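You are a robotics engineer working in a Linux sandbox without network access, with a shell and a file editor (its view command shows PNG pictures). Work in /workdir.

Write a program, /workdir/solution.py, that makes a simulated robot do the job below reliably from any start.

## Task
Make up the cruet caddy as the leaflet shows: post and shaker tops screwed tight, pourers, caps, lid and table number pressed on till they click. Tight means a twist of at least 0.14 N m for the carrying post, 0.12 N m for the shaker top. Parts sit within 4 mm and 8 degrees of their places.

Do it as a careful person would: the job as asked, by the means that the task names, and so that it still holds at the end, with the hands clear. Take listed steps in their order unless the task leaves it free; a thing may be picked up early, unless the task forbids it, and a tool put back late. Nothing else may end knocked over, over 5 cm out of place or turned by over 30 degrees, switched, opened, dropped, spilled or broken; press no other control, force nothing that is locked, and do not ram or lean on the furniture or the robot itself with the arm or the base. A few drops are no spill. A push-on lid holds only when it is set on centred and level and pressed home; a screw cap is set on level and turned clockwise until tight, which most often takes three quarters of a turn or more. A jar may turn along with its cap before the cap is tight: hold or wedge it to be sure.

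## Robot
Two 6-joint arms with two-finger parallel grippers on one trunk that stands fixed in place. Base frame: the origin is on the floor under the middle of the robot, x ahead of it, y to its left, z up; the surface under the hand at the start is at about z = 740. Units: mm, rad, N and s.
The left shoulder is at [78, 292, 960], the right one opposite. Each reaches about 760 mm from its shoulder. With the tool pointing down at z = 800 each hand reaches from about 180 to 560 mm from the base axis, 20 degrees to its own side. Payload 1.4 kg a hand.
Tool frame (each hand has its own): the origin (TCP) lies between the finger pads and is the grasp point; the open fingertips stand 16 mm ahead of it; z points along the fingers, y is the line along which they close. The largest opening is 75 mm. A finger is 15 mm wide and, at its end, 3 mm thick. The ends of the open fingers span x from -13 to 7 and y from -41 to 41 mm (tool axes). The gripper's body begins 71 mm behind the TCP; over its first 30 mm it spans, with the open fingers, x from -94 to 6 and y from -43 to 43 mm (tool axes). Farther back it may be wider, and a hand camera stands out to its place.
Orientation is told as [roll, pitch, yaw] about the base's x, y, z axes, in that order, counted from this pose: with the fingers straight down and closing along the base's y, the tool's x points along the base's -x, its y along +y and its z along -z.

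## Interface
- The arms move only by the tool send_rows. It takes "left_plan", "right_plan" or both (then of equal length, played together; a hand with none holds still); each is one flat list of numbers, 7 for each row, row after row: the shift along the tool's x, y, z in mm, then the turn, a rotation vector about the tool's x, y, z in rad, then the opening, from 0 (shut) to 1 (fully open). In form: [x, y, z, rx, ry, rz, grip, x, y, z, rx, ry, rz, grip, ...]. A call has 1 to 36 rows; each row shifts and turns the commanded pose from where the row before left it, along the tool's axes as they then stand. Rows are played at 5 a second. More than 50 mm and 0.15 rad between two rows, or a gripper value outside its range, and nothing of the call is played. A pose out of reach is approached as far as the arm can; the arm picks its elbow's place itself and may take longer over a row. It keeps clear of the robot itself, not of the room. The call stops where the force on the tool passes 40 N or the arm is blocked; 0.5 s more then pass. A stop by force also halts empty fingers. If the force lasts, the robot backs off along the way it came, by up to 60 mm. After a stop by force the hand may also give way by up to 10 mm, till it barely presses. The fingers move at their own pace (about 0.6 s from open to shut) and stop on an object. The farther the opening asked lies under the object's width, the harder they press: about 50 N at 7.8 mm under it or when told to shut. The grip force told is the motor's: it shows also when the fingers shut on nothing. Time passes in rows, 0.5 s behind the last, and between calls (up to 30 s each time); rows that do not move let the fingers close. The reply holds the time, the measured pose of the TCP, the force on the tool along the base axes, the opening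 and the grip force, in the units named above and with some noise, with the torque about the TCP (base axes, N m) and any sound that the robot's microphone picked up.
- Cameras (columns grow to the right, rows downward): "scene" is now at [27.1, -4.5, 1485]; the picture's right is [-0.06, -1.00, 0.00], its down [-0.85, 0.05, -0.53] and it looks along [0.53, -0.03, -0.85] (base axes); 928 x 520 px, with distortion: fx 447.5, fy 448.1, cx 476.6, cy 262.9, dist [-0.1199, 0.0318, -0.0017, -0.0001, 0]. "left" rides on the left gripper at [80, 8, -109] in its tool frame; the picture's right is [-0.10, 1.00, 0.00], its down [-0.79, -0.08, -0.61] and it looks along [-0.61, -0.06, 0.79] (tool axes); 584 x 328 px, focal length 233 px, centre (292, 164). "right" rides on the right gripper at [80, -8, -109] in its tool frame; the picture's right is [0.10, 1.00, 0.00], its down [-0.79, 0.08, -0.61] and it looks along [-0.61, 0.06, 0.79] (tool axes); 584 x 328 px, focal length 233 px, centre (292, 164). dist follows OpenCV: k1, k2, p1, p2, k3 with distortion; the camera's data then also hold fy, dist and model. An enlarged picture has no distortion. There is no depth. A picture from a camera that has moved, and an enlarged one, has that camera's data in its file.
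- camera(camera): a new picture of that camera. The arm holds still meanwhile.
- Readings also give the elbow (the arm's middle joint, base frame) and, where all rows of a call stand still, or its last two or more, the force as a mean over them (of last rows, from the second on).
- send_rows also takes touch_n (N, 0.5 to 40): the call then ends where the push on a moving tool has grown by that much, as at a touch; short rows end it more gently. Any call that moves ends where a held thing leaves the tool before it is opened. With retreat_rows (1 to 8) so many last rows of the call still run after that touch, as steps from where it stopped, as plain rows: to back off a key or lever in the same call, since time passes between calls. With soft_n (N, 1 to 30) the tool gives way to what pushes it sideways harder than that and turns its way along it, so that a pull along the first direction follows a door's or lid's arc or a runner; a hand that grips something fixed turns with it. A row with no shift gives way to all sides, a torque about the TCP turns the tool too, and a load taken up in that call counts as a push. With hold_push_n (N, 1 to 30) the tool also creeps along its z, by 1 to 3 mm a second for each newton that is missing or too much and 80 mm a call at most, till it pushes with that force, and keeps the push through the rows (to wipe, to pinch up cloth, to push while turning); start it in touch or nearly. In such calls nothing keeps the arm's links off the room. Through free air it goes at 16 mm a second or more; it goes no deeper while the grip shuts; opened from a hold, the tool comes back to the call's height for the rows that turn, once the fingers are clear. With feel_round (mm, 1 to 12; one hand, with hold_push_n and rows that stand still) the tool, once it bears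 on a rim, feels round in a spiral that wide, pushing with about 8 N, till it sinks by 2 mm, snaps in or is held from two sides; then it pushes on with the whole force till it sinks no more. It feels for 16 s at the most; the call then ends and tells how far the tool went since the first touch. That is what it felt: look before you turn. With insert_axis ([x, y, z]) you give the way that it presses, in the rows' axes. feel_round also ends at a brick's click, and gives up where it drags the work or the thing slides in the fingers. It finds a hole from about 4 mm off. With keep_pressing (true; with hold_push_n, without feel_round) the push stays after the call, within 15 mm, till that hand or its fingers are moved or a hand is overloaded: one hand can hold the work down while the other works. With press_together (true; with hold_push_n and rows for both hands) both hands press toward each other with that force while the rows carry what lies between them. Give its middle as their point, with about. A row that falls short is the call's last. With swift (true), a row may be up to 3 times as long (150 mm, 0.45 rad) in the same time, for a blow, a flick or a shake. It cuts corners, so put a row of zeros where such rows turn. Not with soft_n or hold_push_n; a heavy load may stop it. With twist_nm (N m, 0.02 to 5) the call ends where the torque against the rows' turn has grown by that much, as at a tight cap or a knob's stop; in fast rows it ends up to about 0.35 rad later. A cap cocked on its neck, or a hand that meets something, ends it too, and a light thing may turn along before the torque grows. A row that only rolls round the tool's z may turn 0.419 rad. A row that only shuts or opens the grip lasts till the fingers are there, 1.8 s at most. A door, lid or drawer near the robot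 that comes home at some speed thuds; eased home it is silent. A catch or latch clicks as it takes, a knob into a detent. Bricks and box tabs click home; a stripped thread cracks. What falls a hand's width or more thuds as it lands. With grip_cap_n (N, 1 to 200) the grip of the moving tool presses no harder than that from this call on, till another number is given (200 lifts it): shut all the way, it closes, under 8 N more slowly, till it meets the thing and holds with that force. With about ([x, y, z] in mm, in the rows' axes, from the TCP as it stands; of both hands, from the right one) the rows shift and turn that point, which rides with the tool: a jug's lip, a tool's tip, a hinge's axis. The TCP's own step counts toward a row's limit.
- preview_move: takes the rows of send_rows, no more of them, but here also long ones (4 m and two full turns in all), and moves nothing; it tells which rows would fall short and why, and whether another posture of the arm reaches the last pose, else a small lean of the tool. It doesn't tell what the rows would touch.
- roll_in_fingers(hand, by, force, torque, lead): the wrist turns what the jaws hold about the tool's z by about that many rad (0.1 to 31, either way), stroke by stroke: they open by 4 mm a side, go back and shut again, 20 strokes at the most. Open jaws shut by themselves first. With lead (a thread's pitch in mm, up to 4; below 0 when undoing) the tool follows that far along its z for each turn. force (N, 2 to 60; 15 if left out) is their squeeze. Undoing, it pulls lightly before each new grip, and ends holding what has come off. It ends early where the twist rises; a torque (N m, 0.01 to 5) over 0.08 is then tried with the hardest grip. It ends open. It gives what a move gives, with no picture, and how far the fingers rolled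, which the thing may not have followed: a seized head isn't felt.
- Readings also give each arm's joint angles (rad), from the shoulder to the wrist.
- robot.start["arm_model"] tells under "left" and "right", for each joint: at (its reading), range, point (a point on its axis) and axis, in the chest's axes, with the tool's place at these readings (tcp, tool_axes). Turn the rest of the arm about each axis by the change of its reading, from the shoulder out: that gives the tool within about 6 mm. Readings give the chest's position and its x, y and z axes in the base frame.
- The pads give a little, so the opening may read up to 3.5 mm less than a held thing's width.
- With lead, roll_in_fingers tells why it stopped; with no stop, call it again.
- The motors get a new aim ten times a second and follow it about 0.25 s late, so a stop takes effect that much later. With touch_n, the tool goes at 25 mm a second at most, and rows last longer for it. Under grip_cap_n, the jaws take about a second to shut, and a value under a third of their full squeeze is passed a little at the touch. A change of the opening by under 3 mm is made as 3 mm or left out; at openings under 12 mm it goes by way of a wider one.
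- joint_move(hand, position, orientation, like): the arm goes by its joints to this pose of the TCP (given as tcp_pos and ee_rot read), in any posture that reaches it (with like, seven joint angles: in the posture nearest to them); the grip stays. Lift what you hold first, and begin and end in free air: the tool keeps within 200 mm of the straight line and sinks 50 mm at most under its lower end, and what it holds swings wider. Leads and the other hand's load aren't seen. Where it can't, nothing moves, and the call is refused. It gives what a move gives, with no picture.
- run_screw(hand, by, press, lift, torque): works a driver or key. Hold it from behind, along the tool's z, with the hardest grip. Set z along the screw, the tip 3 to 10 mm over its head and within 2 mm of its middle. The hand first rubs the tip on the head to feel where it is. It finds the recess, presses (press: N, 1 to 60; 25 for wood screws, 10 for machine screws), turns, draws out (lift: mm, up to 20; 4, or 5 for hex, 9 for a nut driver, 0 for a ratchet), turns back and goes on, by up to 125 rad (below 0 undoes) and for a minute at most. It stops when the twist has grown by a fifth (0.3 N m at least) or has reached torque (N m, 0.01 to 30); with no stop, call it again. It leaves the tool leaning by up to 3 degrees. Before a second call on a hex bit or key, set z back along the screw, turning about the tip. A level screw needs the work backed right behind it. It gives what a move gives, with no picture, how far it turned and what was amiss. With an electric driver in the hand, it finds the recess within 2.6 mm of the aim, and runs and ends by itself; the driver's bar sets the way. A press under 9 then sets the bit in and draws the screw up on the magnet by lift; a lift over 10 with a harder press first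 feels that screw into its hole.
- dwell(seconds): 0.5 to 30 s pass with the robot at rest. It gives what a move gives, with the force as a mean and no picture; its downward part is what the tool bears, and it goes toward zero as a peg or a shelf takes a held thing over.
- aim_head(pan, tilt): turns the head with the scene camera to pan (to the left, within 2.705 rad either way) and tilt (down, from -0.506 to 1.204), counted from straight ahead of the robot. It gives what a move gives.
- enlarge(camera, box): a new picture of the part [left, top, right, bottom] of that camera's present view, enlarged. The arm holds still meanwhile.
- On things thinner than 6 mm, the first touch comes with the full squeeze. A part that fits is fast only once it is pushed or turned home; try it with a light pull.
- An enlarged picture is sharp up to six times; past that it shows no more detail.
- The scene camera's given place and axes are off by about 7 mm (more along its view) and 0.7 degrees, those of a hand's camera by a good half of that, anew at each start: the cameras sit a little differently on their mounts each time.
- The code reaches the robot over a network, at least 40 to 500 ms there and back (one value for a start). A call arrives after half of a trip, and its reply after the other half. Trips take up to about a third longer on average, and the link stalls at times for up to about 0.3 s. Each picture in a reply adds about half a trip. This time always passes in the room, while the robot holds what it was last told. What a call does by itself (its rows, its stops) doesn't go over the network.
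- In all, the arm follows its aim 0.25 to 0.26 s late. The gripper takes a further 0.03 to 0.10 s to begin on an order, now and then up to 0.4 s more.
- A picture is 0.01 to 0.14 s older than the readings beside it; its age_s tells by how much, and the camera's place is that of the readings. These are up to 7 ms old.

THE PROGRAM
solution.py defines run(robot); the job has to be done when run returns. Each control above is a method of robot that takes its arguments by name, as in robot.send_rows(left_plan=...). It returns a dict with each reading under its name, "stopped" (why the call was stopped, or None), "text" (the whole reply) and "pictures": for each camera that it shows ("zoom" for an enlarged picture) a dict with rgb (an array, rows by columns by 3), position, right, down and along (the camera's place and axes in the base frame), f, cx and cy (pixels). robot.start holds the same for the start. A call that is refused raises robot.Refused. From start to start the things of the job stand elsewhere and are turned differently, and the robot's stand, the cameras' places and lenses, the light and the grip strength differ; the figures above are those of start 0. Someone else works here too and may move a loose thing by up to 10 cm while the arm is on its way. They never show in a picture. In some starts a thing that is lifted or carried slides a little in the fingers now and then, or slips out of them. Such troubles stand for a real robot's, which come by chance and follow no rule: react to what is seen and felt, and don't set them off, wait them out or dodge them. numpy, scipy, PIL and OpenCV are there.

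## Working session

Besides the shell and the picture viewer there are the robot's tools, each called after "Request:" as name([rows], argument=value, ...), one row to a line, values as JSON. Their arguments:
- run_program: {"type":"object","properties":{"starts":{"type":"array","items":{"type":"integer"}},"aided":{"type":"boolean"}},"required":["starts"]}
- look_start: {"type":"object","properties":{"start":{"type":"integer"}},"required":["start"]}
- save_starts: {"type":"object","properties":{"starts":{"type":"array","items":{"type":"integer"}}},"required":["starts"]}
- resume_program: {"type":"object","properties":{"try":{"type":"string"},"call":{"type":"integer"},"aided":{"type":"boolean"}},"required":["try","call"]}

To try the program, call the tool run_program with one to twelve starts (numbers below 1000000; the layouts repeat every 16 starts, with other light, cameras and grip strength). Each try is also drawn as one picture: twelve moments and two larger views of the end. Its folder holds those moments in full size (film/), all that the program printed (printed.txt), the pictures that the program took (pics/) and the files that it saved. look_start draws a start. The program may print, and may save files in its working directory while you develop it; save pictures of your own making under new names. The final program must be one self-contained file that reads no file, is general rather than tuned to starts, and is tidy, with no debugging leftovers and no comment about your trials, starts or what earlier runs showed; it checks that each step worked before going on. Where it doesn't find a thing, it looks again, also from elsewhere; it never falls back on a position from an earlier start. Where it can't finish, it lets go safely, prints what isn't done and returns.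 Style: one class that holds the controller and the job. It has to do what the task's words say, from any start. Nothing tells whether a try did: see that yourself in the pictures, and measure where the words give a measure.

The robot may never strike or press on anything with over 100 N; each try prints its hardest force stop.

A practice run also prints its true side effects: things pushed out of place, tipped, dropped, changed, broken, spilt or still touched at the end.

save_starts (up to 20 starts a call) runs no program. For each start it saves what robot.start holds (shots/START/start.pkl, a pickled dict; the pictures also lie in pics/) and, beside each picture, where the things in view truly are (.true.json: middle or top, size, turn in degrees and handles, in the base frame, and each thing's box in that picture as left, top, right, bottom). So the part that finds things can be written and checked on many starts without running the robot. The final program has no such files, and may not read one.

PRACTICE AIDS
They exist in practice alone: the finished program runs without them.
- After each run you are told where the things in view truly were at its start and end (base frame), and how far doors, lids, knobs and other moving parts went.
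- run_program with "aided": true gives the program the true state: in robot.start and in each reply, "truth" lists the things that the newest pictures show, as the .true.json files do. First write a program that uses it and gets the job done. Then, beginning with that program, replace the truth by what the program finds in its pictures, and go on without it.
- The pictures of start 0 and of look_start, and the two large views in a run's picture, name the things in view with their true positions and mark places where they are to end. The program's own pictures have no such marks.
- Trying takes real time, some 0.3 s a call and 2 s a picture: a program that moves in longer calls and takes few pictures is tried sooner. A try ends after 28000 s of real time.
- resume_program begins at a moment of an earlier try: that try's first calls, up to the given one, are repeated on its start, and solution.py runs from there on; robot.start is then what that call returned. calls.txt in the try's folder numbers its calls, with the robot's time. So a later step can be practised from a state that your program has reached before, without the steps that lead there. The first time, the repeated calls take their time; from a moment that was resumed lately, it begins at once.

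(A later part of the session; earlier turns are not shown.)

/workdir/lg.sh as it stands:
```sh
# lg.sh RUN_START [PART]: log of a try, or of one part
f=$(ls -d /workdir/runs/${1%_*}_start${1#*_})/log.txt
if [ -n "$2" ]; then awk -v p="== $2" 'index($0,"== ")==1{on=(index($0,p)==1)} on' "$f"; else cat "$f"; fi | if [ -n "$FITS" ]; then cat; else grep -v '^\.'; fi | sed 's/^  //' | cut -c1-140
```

```bash
cd /workdir && ./lg.sh 038_33 | cut -c1-125
```

```text
#13 scan scene: found most missing []
== post #38 clock 100 real 246
#44 move post cost 0.3 right place  from[504. -523.1] tilt 20 z118
#51 grip w26.9
#53 move post cost 0.0 right place  
#81 lowered left 0.7 F[2.8, 2.7, 9.6] off[0.1 1.9 -1.3] 1deg tilt 20
#87 inspected post off[0.1 0.2 0.4] 0deg true-est[-2.1 2.1 -0.5] tilt 0
#87 arc right 200deg tilt 10
#103 twist 0.2 f12 to 200  M0.08 F[3.5, 1.2, 15.8]
#113 twist 0.2 f12 to 400  M0.07 F[-4.9, -1.2, 12.9]
#124 twist 0.2 f12 to 600  M0.08 F[-3.2, -0.4, 14.3]
#134 twist 0.2 f12 to 800  M0.06 F[1.9, 1.7, 19.5]
#143 twist 0.2 f12 to 1000  M0.11 F[1.1, 1.5, 17.2]
#153 twist 0.2 f12 to 1200  M0.1 F[1.9, 1.2, 15.6]
#162 twist 0.2 f12 to 1400  M0.07 F[-4.1, -2.2, 15.7]
#172 twist 0.2 f12 to 1443 TIGHT M0.02 F[-1.3, -0.8, 3.6]
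#183 twist 0.3 f12 to 1451 TIGHT M-0.07 F[-6.7, -2.9, 1.3]
#190 inspected post off[-0.1 0.1 -3.6] 0deg true-est[-2.  2.4 -0.5] tilt 0
== number #191 clock 349 real 371
#197 move number cost 2.1 right place  from[252.4 -520.1] tilt 20 z15
#205 grip w30.8
#207 move number cost 1.5 right place  
#228 lowered left 2.0 F[3.6, 2.1, 8.6] off[-0.2 0.3 -0. ] 1deg tilt 21
#229 heard snap
#230 pressed 20: peak 6.6 went[-0.5 0.5 0.2]
#236 inspected number off[-0.2 -0.1 0.8] 0deg true-est[-1.9 2.3 -0.8] tilt 0
== menu #237 clock 399 real 407
#243 move menu cost 8.6 right place  from[648.8 -274.2] tilt 62 z105
#251 grip w3.1
#253 move menu cost 0.6 right place  
#281 lowered left 0.3 F[1.7, -2.5, 5.8] off[-1.5 0.1 -1.7] 0deg tilt 61
#287 inspected menu off[-0.3 -0.2 0. ] 1deg true-est[-2.  2.4 -0.5] tilt 0
== napkins #288 clock 450 real 441
#294 s MOVED holder [16.3 -5.3 -0.  -0.1 -0.3 -17.6]
#295 move napkins cost 4.1 right place  from[404. -448.9] tilt 15 z64
#302 grip w20.3
#304 move napkins cost 4.0 right place  
#309 s NOT SEEN napkins n187 sup 0.60 sur 57
#314 s NOT SEEN napkins n193 sup 0.36 sur 3
#327 lowered left 14.9 F[6.1, 3.6, 7.2] off[0.6 1.7 13. ] 6deg tilt 14
#330 pressed 6: peak 13.9 went[0.6 -1.3 1. ]
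#337 s NOT SEEN napkins n246 sup 0.42 sur 19
#350 lowered left 14.5 F[4.7, 3.7, 10.8] off[1.3 0.7 12.6] 5deg tilt 14
#352 pressed 6: peak 6.8 went[0.6 -0.5 1.6]
#360 s NOT SEEN napkins n181 sup 0.34 sur 4
#374 lowered left 15.9 F[-7.3, -5.3, 8.4] off[-1.3 -1.4 13.9] 5deg tilt 14
#376 pressed 6: peak 7.8 went[1.6 -1.  0.6]
#395 lowered left 13.6 F[4.5, 3.8, 11.2] off[2.8 0. 11.6] 5deg tilt 14
#397 pressed 6: peak 7.5 went[0.2 0.3 1.3]
#412 lowered left 16.1 F[5.5, 2.3, 9.1] off[-0.3 -1.1 14.2] 5deg tilt 14
#414 pressed 6: peak 8.2 went[-1.1 1.2 0.5]
#422 s NOT SEEN napkins n248 sup 0.31 sur 4
#436 lowered left 14.5 F[4.6, 4.1, 9.7] off[2.  1.6 12.6] 5deg tilt 14
#438 pressed 6: peak 10.1 went[-0.2 0.2 0.9]
#444 s NOT SEEN napkins n202 sup 0.34 sur 2
#457 lowered left 17.4 F[5.1, 2.6, 7.1] off[-1.8 -0.4 15.5] 5deg tilt 14
#459 pressed 6: peak 10.9 went[-0.8 1.6 0.5]
#469 s NOT SEEN napkins n137 sup 0.42 sur 5
#484 lowered left 14.5 F[5.7, 4.4, 7.9] off[2.6 2.7 12.6] 6deg tilt 14
#486 pressed 6: peak 11.9 went[-0. -0.6 -0. ]
#492 s NOT SEEN napkins n196 sup 0.36 sur 7
#504 lowered left 12.7 F[4.6, 4.1, 12.5] off[-0.1 1.1 10.7] 5deg tilt 13
#506 pressed 6: peak 13.7 went[-0.1 -0.5 1. ]
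#514 s NOT SEEN napkins n197 sup 0.36 sur 7
#527 lowered left 17.0 F[5.3, 2.0, 10.3] off[1.5 -1.1 15. ] 5deg tilt 14
#530 pressed 6: peak 12.4 went[-0.2 2.1 2.1]
#537 s NOT SEEN napkins n246 sup 0.33 sur 7
#548 lowered left 14.2 F[2.6, 2.6, 10.3] off[-1.7 1.9 12.2] 5deg tilt 14
#551 pressed 6: peak 11.0 went[0.6 -0.7 1.3]
#558 s NOT SEEN napkins n243 sup 0.31 sur 5
#571 lowered left 15.3 F[5.8, 4.4, 6.0] off[2.9 1.8 13.3] 6deg tilt 15
#573 pressed 6: peak 10.3 went[0.8 -0.8 0.1]
#575 RECOVER the napkins does not go in
#584 move napkins cost 6.0 right table [310. -55.] 
#595 lowered left 5.9 F[1.3, -1.5, 13.5]  tilt 14
#604 move napkins cost 2.0 left place  from[311.6 -59.4] tilt 45 z66
#613 grip w20.5
#615 move napkins cost 0.9 left place  
#619 s NOT SEEN napkins n226 sup 0.80 sur 62
#644 lowered left 17.7 F[4.1, 0.0, 8.5] off[1.8 -0.5 15.7] 1deg tilt 45
#646 pressed 6: peak 9.9 went[1.1 -0.1 1.3]
#666 lowered left 18.2 F[-1.6, 1.0, 8.6] off[0.7 -0.3 16.2] 1deg tilt 46
#670 pressed 6: peak 6.1 went[-0.3 1.2 -1.7]
#681 lowered left 1.0 F[5.2, 0.0, 9.5]  tilt 46
#687 inspected napkins off[-0.2 0.6 -0.3] 0deg true-est[-1.4 0.6 -0.4] tilt 0
== oil #688 clock 851 real 737
#694 move oil cost 2.5 left place  from[322. 213.] tilt 48 z56
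#702 grip w47.8
#704 move oil cost 0.4 left place  
#728 lowered left 1.7 F[-10.6, 7.4, 14.3] off[0.7 -0.3 -0.3] 0deg tilt 48
#734 inspected oil off[-0.3 -0.  0.9] 0deg true-est[0. -0.8 -1.1] tilt 0
== vinegar #735 clock 902 real 769
#741 move vinegar cost 3.4 right place  from[613.4 108.7] tilt 54 z56
#748 grip w48.0
#750 move vinegar cost 0.0 right place  
#774 lowered left 0.3 F[-10.7, -4.0, 12.5] off[-1.6 1.2 -1.7] 0deg tilt 55
#780 inspected vinegar off[-0.7 0.5 0.3] 0deg true-est[-1.1 1.6 -0.6] tilt 0
== pourer 1 #781 clock 960 real 806
#787 move pourer 1 cost inf False 
#787 RECOVER no hand can bring the pourer 1 to its place
#792 move pourer 1 cost inf False 
#792 RECOVER no hand can bring the pourer 1 to its place
#797 move pourer 1 cost inf False 
#797 RECOVER no hand can bring the pourer 1 to its place
#802 move pourer 1 cost inf False 
#802 RECOVER no hand can bring the pourer 1 to its place
#807 move pourer 1 cost inf False 
#807 RECOVER no hand can bring the pourer 1 to its place
#812 move pourer 1 cost inf False 
#812 RECOVER no hand can bring the pourer 1 to its place
#817 move pourer 1 cost inf False 
#817 RECOVER no hand can bring the pourer 1 to its place
#823 move pourer 1 cost inf False 
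#823 RECOVER no hand can bring the pourer 1 to its place
#828 move pourer 1 cost inf False 
#828 RECOVER no hand can bring the pourer 1 to its place
#833 move pourer 1 cost inf False 
#833 RECOVER no hand can bring the pourer 1 to its place
FAILED pourer 1
== pourer 2 #834 clock 983 real 852
#839 move pourer 2 cost 4.3 right place  from[351.1 -177.2] tilt 10 z40
#847 grip w6.0
#849 move pourer 2 cost 0.1 right place  
#871 lowered left 3.4 F[-3.3, -2.9, 5.1] off[5.2 2.5 1.4] 3deg tilt 82
#873 pressed 8: peak 8.4 went[1.5 0.8 1.5]
#879 inspected pourer 2 off[0.1 0.7 1.6] 1deg true-est[-1.  0.7 -1.1] tilt 0
#893 lowered left 6.5 F[2.9, 2.3, 8.2]  tilt 20
#896 heard snap
#897 pressed 32: peak 16.3 went[0.9 0.4 0.5]
#903 inspected pourer 2 off[0.3 0.7 1.4] 1deg true-est[-1.3 0.9 -1.9] tilt 0
== cap 1 #904 clock 1061 real 903
#910 move cap 1 cost 1.7 right place  from[490.1 -282. ] tilt 10 z9
#912 r NOT SEEN stand n63 sup 0.39 sur 3
#917 grip w13.3
#919 move cap 1 cost 1.4 right place  
#935 lowered left 15.0 F[1.1, 0.7, 3.4] off[-0.2 0.2 13. ] 2deg tilt 76
#937 pressed 6: peak 6.8 went[-0.2 0.5 1.5]
#950 lowered left 14.3 F[-0.5, -0.3, 3.6] off[0.7 0.2 12.3] 1deg tilt 76
#953 pressed 6: peak 10.5 went[-0.5 0.7 1.6]
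#966 lowered left 14.6 F[2.1, 0.6, 1.3] off[2.  1.5 12.6] 1deg tilt 76
#969 pressed 6: peak 11.7 went[-0.4 -0.6 0.9]
#981 lowered left 14.6 F[-1.2, -0.4, 3.3] off[-0.5 -0.3 12.6] 1deg tilt 75
#983 pressed 6: peak 7.1 went[-1.  0.1 0.8]
#999 lowered left 14.7 F[-0.7, 0.0, 3.5] off[0.6 0.9 12.7] 1deg tilt 75
#1002 pressed 6: peak 10.8 went[-0.5 0.2 1.4]
#1015 lowered left 14.9 F[3.1, 2.0, 0.9] off[0.8 -0.2 13. ] 1deg tilt 75
#1018 pressed 6: peak 11.5 went[-1.7 0.8 1.5]
#1032 lowered left 14.3 F[1.2, 1.3, 3.3] off[2.4 1.9 12.4] 1deg tilt 75
#1034 pressed 6: peak 8.2 went[-0.1 1.1 2.1]
#1047 lowered left 14.9 F[-1.3, -0.4, 4.1] off[0.3 -1.8 12.9] 1deg tilt 76
#1049 pressed 6: peak 8.4 went[-0.5 0.8 1.3]
#1062 lowered left 14.2 F[-1.3, 0.6, 3.7] off[2.9 -1.3 12.3] 1deg tilt 76
#1065 pressed 6: peak 10.8 went[-0.5 0.3 2.4]
#1078 lowered left 14.8 F[0.8, 0.7, 2.0] off[-1.3 1.1 12.7] 1deg tilt 75
#1080 pressed 6: peak 7.1 went[-0.2 0.5 1.9]
#1093 lowered left 14.5 F[-0.5, 0.1, 3.3] off[3.7 0.6 12.6] 1deg tilt 75
#1095 pressed 6: peak 7.3 went[0.2 0.8 1.8]
#1116 lowered left -1.9 F[0.1, -0.9, 2.6] off[-3.5 -0.3 -3.9] 0deg tilt 74
#1118 pressed 8: peak 5.9 went[-0.4 -0.1 -1.1]
#1120 heard thud
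#1123 r MOVED cap 1 [3.  -6.1 -13.5 -9.3  2.7 -0.1]
#1127 r NOT SEEN cap 1 n111 sup 0.33 sur 1
#1128 s NOT SEEN cap 1 n89 sup 0.24 sur 6
#1131 r NOT SEEN cap 1 n102 sup 0.38 sur 6
#1132 s NOT SEEN cap 1 n96 sup 0.26 sur 5
#1132 inspected cap 1 off[1.2 -6.7 -13.5] 10deg true-est[-40.9 -41.1 -110.5] tilt 0
#1132 RECOVER the cap 1 does not sit in its place
#1139 s NOT SEEN cap 1 n90 sup 0.27 sur 4
#1148 scan scene: found [] missing ['cap 1']
#1151 scan right: found [] missing ['cap 1']
#1155 scan left: found [] missing ['cap 1']
#1159 scan right: found [] missing ['cap 1']
#1163 scan left: found [] missing ['cap 1']
#1166 r MOVED menu [0.1 0.  0.1 -0.2 -4.6 -6.3]
#1167 scan right: found [] missing ['cap 1']
#1171 scan left: found [] missing ['cap 1']
#1174 scan left: found [] missing ['cap 1']
#1177 scan left: found [] missing ['cap 1']
#1180 scan left: found [] missing ['cap 1']
#1183 scan left: found [] missing ['cap 1']
#1186 scan left: found [] missing ['cap 1']
#1190 scan right: found [] missing ['cap 1']
#1194 scan left: found [] missing ['cap 1']
#1198 scan right: found [] missing ['cap 1']
#1202 scan left: found [] missing ['cap 1']
#1205 scan left: found [] missing ['cap 1']
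#1208 scan left: found [] missing ['cap 1']
#1210 l NOT SEEN stand n53 sup 0.14 sur 0
#1211 scan left: found [] missing ['cap 1']
#1215 scan right: found [] missing ['cap 1']
#1218 scan right: found [] missing ['cap 1']
#1222 scan left: found [] missing ['cap 1']
#1225 scan left: found [] missing ['cap 1']
#1228 scan left: found [] missing ['cap 1']
#1231 scan left: found [] missing ['cap 1']
#1231 move cap 1 cost 3.4 left place  from[477.3 -17.4] tilt 38 z11
#1236 l NOT SEEN cap 1 n224 sup 0.39 sur 2
#1237 RECOVER the cap 1 is not where it was
#1245 s NOT SEEN cap 1 n87 sup 0.19 sur 0
#1254 scan scene: found [] missing ['cap 1']
#1257 scan left: found [] missing ['cap 1']
#1261 scan right: found [] missing ['cap 1']
#1265 scan left: found [] missing ['cap 1']
#1268 scan left: found [] missing ['cap 1']
#1272 scan right: found [] missing ['cap 1']
#1276 scan left: found [] missing ['cap 1']
#1279 scan left: found [] missing ['cap 1']
#1281 l NOT SEEN stand n80 sup 0.24 sur 0
#1282 scan left: found [] missing ['cap 1']
#1285 scan left: found [] missing ['cap 1']
#1288 scan left: found [] missing ['cap 1']
#1291 scan left: found [] missing ['cap 1']
#1295 scan right: found [] missing ['cap 1']
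#1298 scan right: found ['cap 1'] missing []
#1298 move cap 1 cost 5.7 right place  from[654.4 -376.1] tilt 40 z11
#1301 r NOT SEEN cap 1 n108 sup 0.06 sur 0
#1302 s NOT SEEN cap 1 n62 sup 0.13 sur 0
#1302 RECOVER the cap 1 is not where it was
#1310 s NOT SEEN cap 2 n34 sup 0.15 sur 0
#1311 s NOT SEEN cap 1 n84 sup 0.11 sur 0
#1320 scan scene: found ['cap 1'] missing ['cap 2']
#1320 move cap 1 cost 3.1 right place  from[632.2 -429.2] tilt 40 z10
#1328 grip w13.0
#1330 move cap 1 cost 1.7 right place  
#1350 lowered left 10.3 F[1.1, 3.0, 2.9] off[1.2 -2.  8.3] 1deg tilt 50
#1352 pressed 6: peak 8.1 went[0.3 -0.2 1.7]
#1375 lowered left 1.1 F[-0.5, 0.1, 3.3] off[1.5 -1.2 -0.9] 1deg tilt 50
#1378 pressed 8: peak 10.8 went[-0.3 -0.3 1.3]
#1384 inspected cap 1 off[-0.4 -0.2 0.1] 1deg true-est[0.5 0.4 -1.2] tilt 0
#1398 lowered left 6.4 F[1.6, 2.2, 13.8]  tilt 22
#1400 heard snap
#1401 pressed 32: peak 15.5 went[-0.6 -1.3 1.5]
#1407 inspected cap 1 off[-0.3 -0.3 -0.4] 1deg true-est[0.1 0.5 -1.7] tilt 0
== salt #1408 clock 1774 real 1385
#1416 s NOT SEEN cap 2 n80 sup 0.14 sur 0
#1425 scan scene: found [] missing ['cap 2']
#1425 move salt cost 1.9 left place  from[590.7 365.9] tilt 30 z37
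#1434 grip w34.6
#1436 move salt cost 3.8 left place  
#1460 lowered left 1.7 F[-0.7, -1.5, 11.9] off[-0.3 0.5 -0.3] 0deg tilt 30
#1466 inspected salt off[0.8 -0.1 0.4] 0deg true-est[0.4 0.6 -0.8] tilt 0
== pot #1467 clock 1956 real 3066
#1475 s NOT SEEN cap 2 n80 sup 0.14 sur 1
#1484 scan scene: found [] missing ['cap 2']
#1484 move pot cost 3.5 left place  from[442.1 285.4] tilt 40 z35
#1493 grip w30.4
#1495 move pot cost 2.6 left place  
#1520 lowered left 2.0 F[-5.2, 5.0, 11.1] off[-1.3 1.4 -0. ] 1deg tilt 42
#1526 inspected pot off[0.5 0.2 0.5] 1deg true-est[0.5 0.9 -0.6] tilt 0
== pepper #1527 clock 2034 real 3134
#1535 s MOVED cap 2 [11.1 52.5 -0.  0. -0. 29.2]
#1535 move pepper cost 2.1 right place  from[610.1 -125.8] tilt 30 z37
#1544 grip w34.6
#1546 move pepper cost 0.8 right place  
#1574 lowered left 0.7 F[-7.9, -3.0, 13.4] off[0.5 1.5 -1.3] 0deg tilt 29
#1580 inspected pepper off[-0.2 0.4 0.4] 0deg true-est[0.5 1.8 -0.7] tilt 0
== top 1 #1581 clock 2107 real 3189
#1588 move top 1 cost 1.3 right place  from[291.  47.3] tilt 0 z14
#1596 grip w34.1
#1598 move top 1 cost 1.4 right place  
#1619 lowered left 1.2 F[3.2, -0.2, 10.4] off[-0.7 -0.4 -0.8] 0deg tilt 0
#1625 inspected top 1 off[0.6 0.1 0.5] 0deg true-est[-0.2 1. -1. ] tilt 0
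#1625 arc right 175deg tilt 30
#1642 twist 0.2 f12 to 175  M0.09 F[-3.3, -1.1, 12.7]
#1652 twist 0.2 f12 to 350  M0.04 F[-2.6, 0.4, 15.4]
#1662 twist 0.2 f12 to 524  M0.07 F[-2.9, 2.4, 17.5]
#1672 twist 0.2 f17 to 698  M0.06 F[-5.6, -3.4, 20.4]
#1683 twist 0.2 f17 to 742 TIGHT M-0.01 F[-4.1, -1.1, 5.3]
#1694 twist 0.2 f17 to 765 TIGHT M-0.01 F[-4.2, -0.9, 2.9]
#1701 inspected top 1 off[0.5 0.1 -6.1] 1deg true-est[-0.5 1.9 -0.4] tilt 0
== top 2 #1702 clock 2306 real 3327
#1709 move top 2 cost 1.6 left place  from[562.8 246.1] tilt 15 z13
#1718 grip w33.6
#1720 move top 2 cost 1.4 left place  
#1744 lowered left 0.2 F[-1.7, -0.8, 6.5] off[0.  0.8 -1.8] 0deg tilt 17
#1750 inspected top 2 off[0.1 0. 0.2] 1deg true-est[-0.3 0.8 -1. ] tilt 0
#1750 arc right 145deg tilt 40
#1766 twist 0.2 f12 to 145  M0.04 F[-2.6, -1.7, 17.0]
#1775 twist 0.2 f12 to 290  M0.08 F[-4.1, 0.5, 17.2]
#1786 twist 0.2 f12 to 435  M0.11 F[-3.2, -1.4, 16.5]
#1795 twist 0.2 f12 to 580  M0.08 F[-2.2, -0.2, 17.0]
#1804 twist 0.2 f17 to 726  M0.14 F[-5.3, 7.6, 22.3]
#1814 twist 0.2 f17 to 732 TIGHT M-0.01 F[-4.6, -1.2, 2.7]
#1825 twist 0.2 f17 to 738 TIGHT M0.01 F[-5.1, -0.6, 3.2]
#1832 inspected top 2 off[-0.5 1.4 -5.4] 1deg true-est[-0.  0.8 -1.1] tilt 0
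== lid #1833 clock 2543 real 3489
#1840 move lid cost 2.9 left place  from[483. 77.] tilt 15 z16
#1849 grip w30.7
#1851 move lid cost 2.7 left place  
#1882 lowered left 2.6 F[0.1, -3.0, 6.8] off[-0.  1.9 0.6] 1deg tilt 14
#1883 heard snap
#1884 pressed 20: peak 7.7 went[-0.2 -0.2 0.6]
#1890 inspected lid off[-0.2 0.4 0.3] 1deg 
== review #1890
END #1922 clock 2630.2 real 3586
```

```bash
cd /workdir && ./lg.sh 038_35 | grep -v 'twist\|RECOVER no hand\|cost inf' | cut -c1-115 | awk '/pressed 6/{next} {print}' | head -230
```

```text
#16 scan scene: found most missing ['napkins']
#28 scan scene: found [] missing ['napkins']
#55 scan right: found ['napkins'] missing []
== post #56 clock 114 real 267
#65 move post cost 1.9 left place  from[423.5 -203. ] tilt 48 z120
#77 grip w26.4
#79 move post cost 0.0 left place  
#91 l NOT SEEN block n68 sup 0.34 sur 1
#92 l NOT SEEN block n75 sup 0.32 sur 2
#103 lowered left 13.4 F[-3.6, 0.2, 23.6] off[1.9 7.8 11.4] 4deg tilt 53
#113 l NOT SEEN block n42 sup 0.44 sur 5
#114 l NOT SEEN block n46 sup 0.30 sur 3
#125 lowered left 13.1 F[-6.5, 2.1, 29.4] off[1.9 5.8 11.1] 2deg tilt 54
#135 l NOT SEEN block n48 sup 0.45 sur 15
#136 l NOT SEEN block n46 sup 0.36 sur 5
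#148 lowered left 14.1 F[-5.6, 1.2, 28.8] off[0.9 6.7 12. ] 4deg tilt 58
#168 lowered left 13.3 F[-4.9, 1.0, 23.9] off[1.2 4. 11.3] 3deg tilt 59
#190 lowered left 13.0 F[-8.0, 1.1, 28.7] off[-0.5 3.5 11. ] 2deg tilt 61
#201 l MOVED post [-10.9  1.5  0.9  0.7  5.3  0. ]
#213 lowered left 13.9 F[5.5, 1.3, 21.4] off[2.5 5.4 11.9] 4deg tilt 66
#224 l MOVED post [-13.3  1.9  1.5  1.  6.5 -0.2]
#225 s NOT SEEN post n108 sup 0.70 sur 32
#236 lowered left 13.7 F[2.6, -1.5, 21.3] off[-0.  5.8 11.7] 3deg tilt 72
#247 l MOVED post [-11.8  2.1  2.3  1.  5.7  0.2]
#248 s NOT SEEN post n99 sup 0.65 sur 48
#257 lowered left 18.2 F[16.1, 0.1, 17.7] off[2.7 1.2 16.2] 3deg tilt 78
#268 l MOVED post [-11.8  1.8  0.9  0.7  5.4  0.4]
#280 lowered left 15.1 F[15.7, 0.5, 22.3] off[2.7 4.1 13.1] 3deg tilt 84
#291 l MOVED post [-14.6  2.1  3.1  1.1  7.2 -0.2]
#295 STOP stopped in row 1 (left hand): the force on the tool passed its limit at 45 N (the readings are from after
#299 STOP stopped in row 1 (left hand): the force on the tool passed its limit at 40 N (the readings are from after
#300 lowered left 42.1 F[-2.2, 0.1, 4.1] off[3.7 11.1 40.1] 5deg tilt 93
#323 lowered left 42.6 F[-0.7, 1.1, 3.8] off[3.5 9.8 40.6] 4deg tilt 93
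#347 lowered left 42.7 F[-0.3, 0.1, 2.9] off[3.5 9.6 40.7] 4deg tilt 93
#354 RECOVER the post does not go in
#365 move post cost 1.2 left place  
#372 STOP stopped in row 1 (left hand): the force on the tool passed its limit at 44 N (the readings are from after
#379 l NOT SEEN post n77 sup 0.39 sur 1
#381 STOP stopped in row 1 (left hand): the force on the tool passed its limit at 40 N (the readings are from after
#390 lowered left 18.3 F[1.9, -2.4, 30.7] off[3.4 2.5 16.3] 7deg tilt 90
#406 STOP stopped in row 1 (left hand): the force on the tool passed its limit at 41 N (the readings are from after
#413 lowered left 26.4 F[4.0, -4.5, 7.4] off[0.9 0.1 24.4] 9deg tilt 90
#424 l NOT SEEN post n78 sup 0.45 sur 1
#429 STOP stopped in row 1 (left hand): the force on the tool passed its limit at 40 N (the readings are from after
#436 lowered left 25.5 F[1.7, -5.0, 9.7] off[0.9 2.6 23.5] 10deg tilt 90
#453 STOP stopped in row 1 (left hand): the force on the tool passed its limit at 40 N (the readings are from after
#458 lowered left 29.2 F[2.4, -4.2, 4.8] off[4.2 1.6 27.2] 11deg tilt 90
#469 l NOT SEEN post n76 sup 0.40 sur 0
#474 STOP stopped in row 1 (left hand): the force on the tool passed its limit at 40 N (the readings are from after
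#481 lowered left 25.3 F[1.4, -3.1, 12.2] off[1.8 1.4 23.3] 10deg tilt 90
#492 l NOT SEEN post n77 sup 0.41 sur 0
#500 STOP stopped in row 1 (left hand): the force on the tool passed its limit at 40 N (the readings are from after
#501 lowered left 28.9 F[-0.7, -1.1, 6.6] off[11.7 16.1 26.8] 7deg tilt 90
#517 STOP stopped in row 1 (left hand): the force on the tool passed its limit at 40 N (the readings are from after
#522 lowered left 24.7 F[3.9, -6.6, 16.0] off[1.4 2.5 22.7] 9deg tilt 92
#535 STOP stopped in row 1 (left hand): the force on the tool passed its limit at 56 N (the readings are from after
#539 STOP stopped in row 1 (left hand): the force on the tool passed its limit at 40 N (the readings are from after
#546 lowered left 27.1 F[4.6, -6.3, 19.2] off[3.4 0.3 25.1] 10deg tilt 93
#555 STOP stopped in row 1 (left hand): the force on the tool passed its limit at 40 N (the readings are from after
#559 l NOT SEEN post n72 sup 0.34 sur 2
#563 STOP stopped in row 1 (left hand): the force on the tool passed its limit at 40 N (the readings are from after
#569 STOP stopped in row 1 (left hand): the force on the tool passed its limit at 40 N (the readings are from after
#570 lowered left 31.4 F[-0.6, -0.5, 6.8] off[18.5 17.5 29.4] 9deg tilt 94
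#578 STOP stopped in row 1 (left hand): the force on the tool passed its limit at 41 N (the readings are from after
#586 STOP stopped in row 1 (left hand): the force on the tool passed its limit at 40 N (the readings are from after
#594 lowered left 20.5 F[4.7, -3.1, 29.1] off[-1.7 -3.5 18.5] 8deg tilt 92
#605 l NOT SEEN post n71 sup 0.30 sur 2
#608 STOP stopped in row 1 (left hand): the force on the tool passed its limit at 40 N (the readings are from after
#615 STOP stopped in row 1 (left hand): the force on the tool passed its limit at 40 N (the readings are from after
#616 lowered left 32.6 F[0.9, -0.6, 8.3] off[14.2 17.5 30.6] 10deg tilt 94
#625 STOP stopped in row 1 (left hand): the force on the tool passed its limit at 40 N (the readings are from after
#634 STOP stopped in row 1 (left hand): the force on the tool passed its limit at 40 N (the readings are from after
#639 lowered left 32.1 F[2.6, -5.0, -0.6] off[6.6 -0.2 30.1] 8deg tilt 93
#643 RECOVER the post does not go in
#738 lowered left 42.5 F[-1.6, 1.9, 13.4]  tilt 103
FAILED post
== menu #743 clock 795 real 729
#751 move menu cost 4.1 right place  from[551.  0.3] tilt 75 z106
#759 grip w3.0
#761 move menu cost 0.9 right place  
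#780 lowered left 23.5 F[5.9, 4.2, 2.2] off[-1.3 2.9 21.5] 2deg tilt 76
#797 lowered left 21.9 F[6.0, 3.3, 3.6] off[-1.9 0.3 19.9] 1deg tilt 76
#816 lowered left 21.1 F[1.7, 0.3, 3.7] off[-3.2 0.9 19.1] 1deg tilt 76
#837 lowered left 21.2 F[6.3, 3.5, 3.6] off[-0.4 1.4 19.2] 1deg tilt 77
#857 lowered left 22.2 F[9.4, 6.3, 0.2] off[-2.  0.9 20.2] 1deg tilt 78
#878 lowered left 20.7 F[6.3, 4.3, 2.5] off[-2.  3.3 18.7] 2deg tilt 78
#898 lowered left 21.3 F[7.3, 5.2, 1.7] off[-3.4 1.1 19.3] 2deg tilt 78
#919 lowered left 19.7 F[3.9, 3.2, 4.2] off[0.6 2.6 17.7] 1deg tilt 78
#938 lowered left 20.5 F[2.5, 2.1, 2.2] off[-2.3 1.4 18.5] 0deg tilt 78
#966 lowered left 0.9 F[2.4, 0.5, 4.6] off[-1.5 -2.5 -1.1] 1deg tilt 79
#972 inspected menu off[-0.3 0.4 -0.5] 0deg true-est[2.3 4.5 0.1] tilt 0
== napkins #973 clock 1010 real 863
#981 move napkins cost 7.1 left place  from[636.7 50.4] tilt 61 z67
#991 grip w20.5
#993 move napkins cost 1.5 left place  
#997 s NOT SEEN napkins n271 sup 0.71 sur 50
#1003 s NOT SEEN napkins n272 sup 0.68 sur 60
#1017 lowered left 16.2 F[-0.2, 0.4, 4.3] off[2.1 -0.5 14.2] 1deg tilt 60
#1025 s NOT SEEN napkins n287 sup 0.55 sur 81
#1040 lowered left 12.8 F[1.5, 1.3, 5.8] off[1.4 1.6 10.8] 1deg tilt 60
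#1048 s NOT SEEN napkins n290 sup 0.37 sur 46
#1062 lowered left 16.8 F[3.5, 2.9, 4.4] off[5.4 -0.5 14.8] 1deg tilt 60
#1071 s NOT SEEN napkins n277 sup 0.44 sur 2
#1083 lowered left 15.6 F[3.1, 1.8, 5.5] off[2.5 -1.2 13.6] 2deg tilt 60
#1094 s NOT SEEN napkins n295 sup 0.44 sur 25
#1108 lowered left 16.8 F[-0.6, 0.3, 3.8] off[4. -1.2 14.8] 1deg tilt 60
#1116 s NOT SEEN napkins n279 sup 0.42 sur 3
#1131 lowered left 15.9 F[-0.3, -0.1, 5.8] off[3.1 -1.6 13.9] 1deg tilt 60
#1140 s NOT SEEN napkins n295 sup 0.44 sur 47
#1155 lowered left 11.5 F[6.1, 2.6, 5.8] off[3.3 0.8 9.5] 0deg tilt 59
#1164 s NOT SEEN napkins n279 sup 0.41 sur 4
#1178 lowered left 16.6 F[-4.2, -0.2, 3.4] off[3. -3.3 14.6] 1deg tilt 60
#1186 s NOT SEEN napkins n293 sup 0.40 sur 12
#1200 lowered left 16.8 F[0.7, 0.1, 1.8] off[5.6 -2.4 14.8] 1deg tilt 59
#1211 s NOT SEEN napkins n293 sup 0.43 sur 6
#1226 lowered left 10.8 F[0.6, 1.3, 5.2] off[-0.8 1.4 8.8] 0deg tilt 59
#1236 s NOT SEEN napkins n281 sup 0.42 sur 3
#1250 lowered left 16.7 F[-6.4, -1.9, 2.8] off[7.5 -0.7 14.7] 1deg tilt 60
#1262 s NOT SEEN napkins n292 sup 0.39 sur 24
#1275 lowered left 14.9 F[-3.1, -0.4, 5.9] off[1. -1.2 12.9] 2deg tilt 60
#1279 RECOVER the napkins does not go in
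#1290 move napkins cost 6.0 left place  
#1294 s NOT SEEN napkins n278 sup 0.31 sur 7
#1299 s NOT SEEN napkins n278 sup 0.43 sur 3
#1312 lowered left 16.7 F[-1.7, -0.4, 3.1] off[0.5 -0.3 14.7] 1deg tilt 58
#1320 s NOT SEEN napkins n288 sup 0.40 sur 7
#1336 lowered left 8.9 F[5.0, 1.8, 6.6] off[2.6 1.6 6.9] 1deg tilt 59
#1342 s MOVED napkins [1.7 10.9 14.2 14.1 -5.5 -2.9]
#1345 l MOVED napkins [3.9 -4.5 -5.2 -0.7 5.4 -1.3]
#1346 s MOVED napkins [3.6 4.9 4.6 0.6 -9.4 -0.1]
#1349 l MOVED napkins [-5.2 -0.3 -3.4 -0.1 5.6 4.7]
#1350 inspected napkins off[-10.2  4.  13.5] 16deg true-est[3.8 5.8 -3.5] tilt 14
#1350 RECOVER the napkins does not sit in its place
#1360 move napkins cost 0.0 left place  from[535.1 272.5] tilt 16 z64
#1368 grip w20.5
#1370 move napkins cost 0.0 left place  
#1399 lowered left 0.1 F[2.9, 0.0, 10.6] off[1.6 -0.6 -1.9] 0deg tilt 0
#1405 inspected napkins off[-1.1 0.4 0.3] 0deg true-est[5.2 5.7 -0.9] tilt 0
== oil #1406 clock 1436 real 1149
#1414 move oil cost 0.3 left place  from[281.3 417. ] tilt 20 z54
#1424 grip w47.9
#1426 move oil cost 0.2 left place  
#1454 lowered left 1.0 F[1.3, 0.6, 10.6] off[-0.6 0. -1. ] 0deg tilt 20
#1460 inspected oil off[0.8 0.4 0.4] 0deg true-est[5.2 6. -0.5] tilt 0
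== vinegar #1461 clock 1492 real 1182
#1469 move vinegar cost 1.3 left place  from[594.2 518.4] tilt 40 z55
#1477 grip w47.9
#1479 move vinegar cost 0.0 left place  
#1504 lowered left 0.3 F[-5.7, 2.3, 12.1] off[0.6 1.1 -1.7] 0deg tilt 40
#1510 inspected vinegar off[0.3 0.3 0.5] 0deg true-est[4.  5.6 -0.7] tilt 0
== pourer 1 #1511 clock 1550 real 1221
#1519 move pourer 1 cost 4.1 left place  from[326.1 93.5] tilt 30 z40
#1527 grip w6.3
#1528 STOP stopped in row 8 (left hand): the held thing left the tool; the commanded pose is now the measured one
#1529 RECOVER the pourer 1 slipped out of the fingers
#1538 s MOVED pourer 1 [-1.4 12.9 0. -0. -0.  3.6]
#1538 move pourer 1 cost 7.9 left place  from[324.7 106.4] tilt 20 z40
#1546 grip w6.6
#1548 move pourer 1 cost 1.1 left place  
#1569 lowered left 13.4 F[-0.3, -0.4, 3.0] off[-0.7 0.8 11.4] 1deg tilt 71
#1572 heard snap
#1579 lowered left 3.9 F[-1.4, 0.3, 3.4]  tilt 71
#1585 inspected pourer 1 off[-0.1 0.2 -0.2] 1deg true-est[4.3 8.3 0.2] tilt 0
== pourer 2 #1586 clock 1638 real 1277
#1594 move pourer 2 cost 10.6 right table [337.6 138.1] from[673.7 -87.8] tilt 46 z17
#1603 grip w21.4
#1605 move pourer 2 cost 9.4 right table [337.6 138.1] 
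#1618 lowered left 8.8 F[-1.8, -2.8, 8.7]  tilt 48
#1629 move pourer 2 cost 3.2 left place  from[342.9 146.9] tilt 10 z40
#1637 grip w5.6
#1639 move pourer 2 cost 0.1 left place  
#1663 lowered left 2.9 F[-1.1, 0.3, 4.6] off[3.3 0.8 0.9] 1deg tilt 81
#1665 pressed 8: peak 9.2 went[1.2 0.6 2.3]
#1671 inspected pourer 2 off[-0.1 -0.2 1.3] 1deg true-est[3.4 7. -0.9] tilt 0
#1689 lowered left 6.4 F[2.2, -0.6, 10.0]  tilt 9
#1692 heard snap
#1693 pressed 32: peak 14.9 went[0.2 -0.8 1.1]
#1699 inspected pourer 2 off[0.3 0.1 1. ] 1deg true-est[3.8 6.8 -1.3] tilt 0
== cap 1 #1700 clock 1781 real 1362
#1708 move cap 1 cost 2.6 left place  from[481.8 -20.6] tilt 20 z9
#1719 grip w13.2
#1721 move cap 1 cost 2.0 left place  
#1730 s NOT SEEN cap 1 n77 sup 0.37 sur 1
#1746 lowered left 3.4 F[0.0, 0.4, 3.2] off[0.8 -0.2 1.5] 1deg tilt 71
#1749 pressed 8: peak 10.7 went[-0.2 -1.4 2.1]
#1755 s NOT SEEN cap 1 n79 sup 0.24 sur 2
#1755 inspected cap 1 off[-0.1 -0.2 0. ] 1deg true-est[4.  7.4 -0.8] tilt 0
#1767 lowered left 7.6 F[3.4, -1.3, 9.6]  tilt 21
#1769 heard snap
#1770 pressed 32: peak 13.3 went[0.5 0.1 0.1]
#1776 inspected cap 1 off[0.  0.3 -0.2] 1deg true-est[3.7 6.7 -1.5] tilt 0
== cap 2 #1777 clock 1914 real 1737
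#1785 move cap 2 cost 9.6 right table [326.6 -342.6] from[589.1 -137.2] tilt 20 z11
#1792 grip w13.5
#1794 move cap 2 cost 8.3 right table [326.6 -342.6] 
#1804 lowered left 11.6 F[-0.2, -3.9, 14.3]  tilt 21
#1815 move cap 2 cost 1.6 right place  from[325.6 -338.7] tilt 0 z10
#1826 grip w12.9
#1828 move cap 2 cost 1.2 right place  
#1851 lowered left 3.5 F[-3.6, -5.6, 2.9] off[1.2 0.7 1.5] 1deg tilt 91
#1854 pressed 8: peak 13.4 went[0.1 -1.7 1.6]
#1860 inspected cap 2 off[0.4 0. 1.3] 0deg true-est[5.2 6.9 -1.4] tilt 0
#1876 lowered left 5.4 F[3.8, -0.4, 13.8]  tilt 11
#1882 heard snap
#1883 pressed 32: peak 29.0 went[-0.3 -1.3 0.7]
#1889 inspected cap 2 off[0.6 0.2 1.2] 0deg true-est[5.9 7.2 -2.1] tilt 0
== salt #1890 clock 2168 real 3144
#1898 move salt cost 1.2 left place  from[403.4 499.9] tilt 15 z37
#1907 grip w34.6
#1909 move salt cost 1.5 left place  
#1938 lowered left 1.6 F[-2.3, -0.7, 9.3] off[-1.2 0.4 -0.4] 0deg tilt 15
#1944 inspected salt off[-0.9 -0.4 0.4] 1deg true-est[3.6 8.4 -0.6] tilt 0
== pot #1945 clock 2237 real 3195
#1953 move pot cost 3.0 left place  from[614.5 264.8] tilt 30 z35
#1962 grip w30.7
#1964 move pot cost 4.7 left place  
#1986 lowered left 0.5 F[-4.4, 1.2, 14.7] off[-0.3 1.1 -1.5] 1deg tilt 30
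#1992 inspected pot off[0.9 0.6 0.2] 1deg true-est[3.1 7.1 -0.3] tilt 0
== pepper #1993 clock 2302 real 3241
#2001 move pepper cost 0.6 left place  from[286.3 213.4] tilt 0 z37
#2011 grip w34.6
#2013 move pepper cost 0.5 left place  
#2042 lowered left -0.0 F[-2.4, -0.1, 13.6] off[-0.5 0.6 -2. ] 0deg tilt 1
#2048 inspected pepper off[-0.9 -0.4 0.1] 1deg true-est[1.7 7.9 -0.3] tilt 0
== top 1 #2049 clock 2375 real 3295
#2057 move top 1 cost 4.5 left place  from[673.1 483.7] tilt 48 z13
#2069 grip w34.0
#2071 move top 1 cost 1.4 left place  
#2092 lowered left 1.4 F[-4.7, 1.7, 11.5] off[1.3 6.2 -0.7] 2deg tilt 49
#2098 inspected top 1 off[0.2 0.5 0.5] 1deg true-est[4.8 6.9 -0.7] tilt 0
```

```bash
cd /workdir && ./lg.sh 038_39 | grep -v 'twist\|RECOVER no hand\|cost inf' | cut -c1-105 | awk '/pressed 6/{next} {print}' | sed 's/F\[[^]]*\]//' | head -190
```

```text
#16 scan scene: found most missing ['top 2', 'cap 2']
#28 scan scene: found [] missing ['top 2', 'cap 2']
#55 scan right: found [] missing ['top 2', 'cap 2']
#59 scan left: found [] missing ['top 2', 'cap 2']
#62 scan left: found ['top 2'] missing ['cap 2']
#65 r NOT SEEN vinegar n49 sup 0.19 sur 0
#66 scan right: found [] missing ['cap 2']
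#69 scan right: found ['cap 2'] missing []
== post #70 clock 151 real 305
#79 move post cost 0.3 right place  from[451.7 -521.3] tilt 19 z118
#88 grip w26.9
#90 move post cost 0.0 right place  
#109 lowered left 1.5  off[0.2 -1. -0.5] 0deg tilt 19
#115 inspected post off[-0.3 0.4 0.3] 0deg true-est[1.7 -6.7 -0.4] tilt 0
#115 arc right 200deg tilt 10
#228 inspected post off[-0.1 0.1 -3.8] 0deg true-est[1.5 -5.7 -0.2] tilt 0
== number #229 clock 386 real 429
#237 move number cost 2.1 right place  from[293.5 -587. ] tilt 20 z15
#246 grip w31.0
#248 move number cost 1.6 right place  
#271 lowered left 2.6  off[-0.4 -0.1 0.6] 0deg tilt 21
#273 heard snap
#274 pressed 20: peak 14.5 went[-0.1 -0.1 0.2]
#280 inspected number off[0.2 0.2 -0. ] 0deg true-est[1.1 -5.5 -0. ] tilt 0
== menu #281 clock 434 real 465
#289 move menu cost 3.7 right place  from[580.3 -389.9] tilt 16 z102
#296 grip w2.9
#298 move menu cost 2.4 right place  
#319 lowered left 16.9  off[-0.5 -0.5 14.9] 0deg tilt 16
#343 lowered left 16.3  off[-1.8 0. 14.3] 1deg tilt 16
#366 lowered left 14.9  off[0.5 -0.2 12.9] 0deg tilt 16
#390 lowered left 15.0  off[-2.7 0.3 13. ] 0deg tilt 16
#413 lowered left 15.4  off[-1.1 2.1 13.4] 0deg tilt 16
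#434 lowered left 14.7  off[-1.3 -0.9 12.7] 0deg tilt 16
#457 lowered left 14.7  off[0.9 1.5 12.7] 0deg tilt 17
#480 lowered left 13.9  off[-3.2 -0.7 11.9] 0deg tilt 17
#503 lowered left 14.6  off[1.3 -1.6 12.6] 0deg tilt 17
#525 lowered left 14.3  off[-3.8 -0.4 12.3] 0deg tilt 17
#547 lowered left 14.4  off[2.8 1. 12.4] 1deg tilt 17
#569 lowered left 14.6  off[-4.2 -0.7 12.6] 0deg tilt 17
#573 RECOVER the menu does not go in
#584 s NOT SEEN holder n276 sup 0.34 sur 6
#596 scan scene: found [] missing ['holder']
#596 move menu cost 5.9 right place  
#619 lowered left 15.0  off[-1.8 -1.4 13. ] 0deg tilt 17
#642 lowered left 14.4  off[-0.4 0.5 12.4] 0deg tilt 17
#660 lowered left 14.2  off[0.2 -1.3 12.2] 0deg tilt 17
#680 lowered left 14.5  off[-2. -0.7 12.5] 0deg tilt 18
#703 lowered left 14.3  off[-1.1 1.1 12.3] 0deg tilt 17
#721 lowered left 13.9  off[-1.6 -1.5 11.9] 1deg tilt 18
#740 lowered left 13.7  off[-0.2 2. 11.7] 0deg tilt 17
#761 lowered left 14.5  off[-3.3 -0.8 12.5] 0deg tilt 17
#782 lowered left 14.2  off[1.1 -1.7 12.2] 1deg tilt 18
#802 lowered left 14.7  off[-3.2 1.7 12.7] 1deg tilt 18
#825 lowered left 14.5  off[1.9 -0.4 12.5] 0deg tilt 18
#847 lowered left 15.0  off[-3.7 -0.6 13. ] 0deg tilt 17
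#851 RECOVER the menu does not go in
#862 move menu cost 9.6 right place  
#866 s NOT SEEN menu n172 sup 0.75 sur 50
#871 s NOT SEEN menu n156 sup 0.76 sur 44
#878 lowered left 21.3  off[-0.1 1.3 19.3] 5deg tilt 17
#886 s NOT SEEN menu n164 sup 0.85 sur 58
#894 lowered left 20.5  off[-0.4 0.9 18.5] 5deg tilt 17
#904 s NOT SEEN menu n150 sup 0.79 sur 41
#914 lowered left 20.4  off[0.4 1. 18.4] 5deg tilt 17
#923 s NOT SEEN menu n164 sup 0.80 sur 40
#932 lowered left 19.8  off[-2.1 0.4 17.8] 5deg tilt 17
#941 s NOT SEEN menu n149 sup 0.75 sur 30
#955 lowered left 19.2  off[-2.8 0.8 17.3] 5deg tilt 17
#975 lowered left 17.4  off[-0.3 0.3 15.5] 5deg tilt 17
#998 lowered left 16.2  off[-3.4 2.8 14.3] 6deg tilt 19
#1021 lowered left 16.4  off[-2.8 -1.7 14.4] 5deg tilt 18
#1043 lowered left 16.6  off[0.8 0.6 14.7] 5deg tilt 18
#1062 lowered left 16.6  off[-5.1 0.5 14.7] 5deg tilt 18
#1092 lowered left 0.1  off[1.9 3.9 -1.8] 5deg tilt 17
#1098 inspected menu off[-0.8 2.8 -0.6] 5deg true-est[2. -5.3 0.3] tilt 4
== napkins #1099 clock 1110 real 931
#1107 move napkins cost 2.6 right place  from[310.2 -390.3] tilt 15 z64
#1116 grip w20.4
#1118 move napkins cost 2.7 right place  
#1120 r NOT SEEN block n145 sup 0.23 sur 9
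#1121 r NOT SEEN block n134 sup 0.20 sur 3
#1122 s NOT SEEN napkins n262 sup 0.20 sur 1
#1127 s NOT SEEN napkins n181 sup 0.49 sur 10
#1140 lowered left 16.5  off[1.2 -0.4 14.5] 0deg tilt 15
#1150 s NOT SEEN napkins n249 sup 0.60 sur 43
#1164 lowered left 16.4  off[-0.6 -0.5 14.4] 0deg tilt 15
#1172 s NOT SEEN napkins n246 sup 0.85 sur 88
#1184 lowered left 16.1  off[-2.6 -0.5 14.1] 0deg tilt 16
#1193 s NOT SEEN napkins n186 sup 0.50 sur 14
#1205 lowered left 16.7  off[1.4 -0.5 14.7] 0deg tilt 15
#1213 s NOT SEEN napkins n257 sup 0.43 sur 11
#1225 lowered left 16.6  off[0.5 -2.4 14.6] 0deg tilt 15
#1234 s NOT SEEN napkins n250 sup 0.88 sur 81
#1245 lowered left 16.3  off[-0.9 0.2 14.3] 0deg tilt 16
#1266 lowered left 15.1  off[0.7 -2.6 13.1] 0deg tilt 15
#1275 s NOT SEEN napkins n256 sup 0.42 sur 15
#1288 lowered left 16.0  off[2.  0.2 14. ] 0deg tilt 16
#1307 lowered left 15.3  off[-1.7 0.1 13.3] 0deg tilt 15
#1315 s NOT SEEN napkins n255 sup 0.43 sur 15
#1329 lowered left 15.8  off[2.2 -2.9 13.8] 0deg tilt 16
#1339 s NOT SEEN napkins n255 sup 0.40 sur 12
#1352 lowered left 16.0  off[-2.2 -1.5 14. ] 0deg tilt 15
#1361 s NOT SEEN napkins n249 sup 0.86 sur 91
#1374 lowered left 16.0  off[3.6 -0.8 14. ] 1deg tilt 15
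#1378 RECOVER the napkins does not go in
#1388 move napkins cost 6.1 right place  
#1393 s NOT SEEN napkins n254 sup 0.44 sur 20
#1398 s NOT SEEN napkins n261 sup 0.45 sur 13
#1408 lowered left 12.8  off[1.1 -1.4 10.8] 1deg tilt 13
#1418 s NOT SEEN napkins n263 sup 0.45 sur 16
#1430 lowered left 17.2  off[0.1 0.3 15.2] 0deg tilt 14
#1441 s NOT SEEN napkins n188 sup 0.39 sur 4
#1455 lowered left 16.4  off[-1.6 -0.8 14.4] 0deg tilt 14
#1467 s NOT SEEN napkins n183 sup 0.38 sur 4
#1480 lowered left 16.8  off[0.8 0.3 14.8] 0deg tilt 14
#1489 s NOT SEEN napkins n186 sup 0.42 sur 6
#1502 lowered left 12.4  off[3. -2.5 10.4] 1deg tilt 13
#1512 s NOT SEEN napkins n257 sup 0.29 sur 1
#1520 lowered left 28.8  off[-5.8 17.9 26.8] 3deg tilt 15
#1532 s NOT SEEN napkins n262 sup 0.38 sur 13
#1547 lowered left 10.6  off[-1. -1.8 8.6] 0deg tilt 15
#1559 s NOT SEEN napkins n259 sup 0.23 sur 5
#1574 lowered left 16.3  off[0.7 0. 14.3] 0deg tilt 16
#1583 s NOT SEEN napkins n257 sup 0.25 sur 5
#1593 lowered left 16.8  off[-2.7 0.3 14.8] 0deg tilt 16
#1601 s NOT SEEN napkins n256 sup 0.28 sur 11
#1616 lowered left 10.5  off[2.9 -2.  8.5] 0deg tilt 16
#1625 s NOT SEEN napkins n255 sup 0.26 sur 14
#1637 lowered left 18.1  off[-3.3 -0.2 16.1] 0deg tilt 17
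#1647 s NOT SEEN napkins n267 sup 0.42 sur 27
#1663 lowered left 11.5  off[4.4 -1.9 9.5] 0deg tilt 17
#1668 RECOVER the napkins does not go in
#1679 lowered left 6.7   tilt 20
#1690 move napkins cost 2.9 left place  from[307.5 -290.9] tilt 60 z67
#1699 grip w20.4
#1701 move napkins cost 0.9 left place  
#1705 s NOT SEEN napkins n256 sup 0.82 sur 56
#1722 lowered left 18.9  off[1.1 -0.7 16.9] 1deg tilt 61
#1745 lowered left 18.8  off[1.3 0.3 16.8] 0deg tilt 61
#1767 lowered left 13.4  off[2.6 -0.4 11.4] 1deg tilt 62
#1780 lowered left 1.2   tilt 62
#1786 inspected napkins off[-0.5 0. -0.2] 0deg true-est[3. -4.9 -0.4] tilt 0
== oil #1787 clock 1719 real 1371
#1795 move oil cost 0.5 right place  from[336.7 -134.8] tilt 15 z54
#1802 grip w47.5
#1804 move oil cost 0.3 right place  
#1831 lowered left 1.8  off[2.2 -1.1 -0.2] 1deg tilt 16
#1837 inspected oil off[0.5 0.8 0.2] 0deg true-est[3.3 -5.7 -0.5] tilt 0
== vinegar #1838 clock 1771 real 1407
#1846 move vinegar cost 2.5 right place  from[596.6 41.5] tilt 54 z56
#1853 grip w48.0
#1855 move vinegar cost 0.1 right place  
#1876 lowered left 17.2  off[-0.5 -0.9 15.2] 0deg tilt 54
#1889 lowered left 0.9   tilt 54
#1895 inspected vinegar off[-0.9 0.2 0.3] 0deg true-est[3.4 -5.9 -0.6] tilt 0
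== pourer 1 #1896 clock 1958 real 3068
#1904 move pourer 1 cost 9.8 right table [327.4 133.1] from[435.8 -652.2] tilt 30 z17
#1914 grip w21.4
#1916 move pourer 1 cost 9.3 right table [327.4 133.1] 
#1928 lowered left 8.2   tilt 30
#1939 move pourer 1 cost 3.2 left place  from[339. 128.5] tilt 0 z41
#1948 grip w5.5
#1950 move pourer 1 cost 0.1 left place  
#1971 lowered left 13.5  off[-0.2 -1.3 11.5] 1deg tilt 92
#1972 heard snap
#1979 lowered left 3.7   tilt 92
#1985 inspected pourer 1 off[-0.7 -0.7 1.2] 2deg true-est[5.3 -3.8 -1.5] tilt 0
== pourer 2 #1986 clock 2086 real 3166
#1994 move pourer 2 cost 3.1 right place  from[256.9 -508.2] tilt 10 z40
#1996 r NOT SEEN block n29 sup 0.30 sur 2
#2001 grip w5.5
#2003 move pourer 2 cost 0.0 right place  
#2027 lowered left 3.8  off[2.2 -2.4 1.8] 2deg tilt 83
#2030 pressed 8: peak 9.3 went[-1.3 -0.2 0.2]
#2036 inspected pourer 2 off[0.1 -0.  1.3] 1deg true-est[3.1 -6. -0.8] tilt 0
#2049 lowered left 6.4   tilt 20
#2052 heard snap
#2053 pressed 32: peak 17.2 went[0.3 0.9 2.1]
#2059 inspected pourer 2 off[0.1 -0.1 1.2] 0deg true-est[3.5 -6.2 -1.6] tilt 0
== cap 1 #2060 clock 2192 real 3245
#2068 move cap 1 cost 6.0 right place  from[611. -200.] tilt 40 z10
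#2075 grip w13.2
#2077 move cap 1 cost 1.7 right place  
#2099 lowered left 11.9  off[0.7 -0.6 9.9] 2deg tilt 47
#2119 lowered left 12.0  off[0.3 0.2 10. ] 1deg tilt 47
#2138 lowered left 11.9  off[0.9 -2.3 9.9] 2deg tilt 47
#2159 lowered left 12.5  off[0.3 0.5 10.5] 1deg tilt 46
#2178 lowered left 11.9  off[2.1 -0.3 9.9] 1deg tilt 46
#2198 lowered left 11.2  off[-0.7 -0.5 9.2] 1deg tilt 46
```

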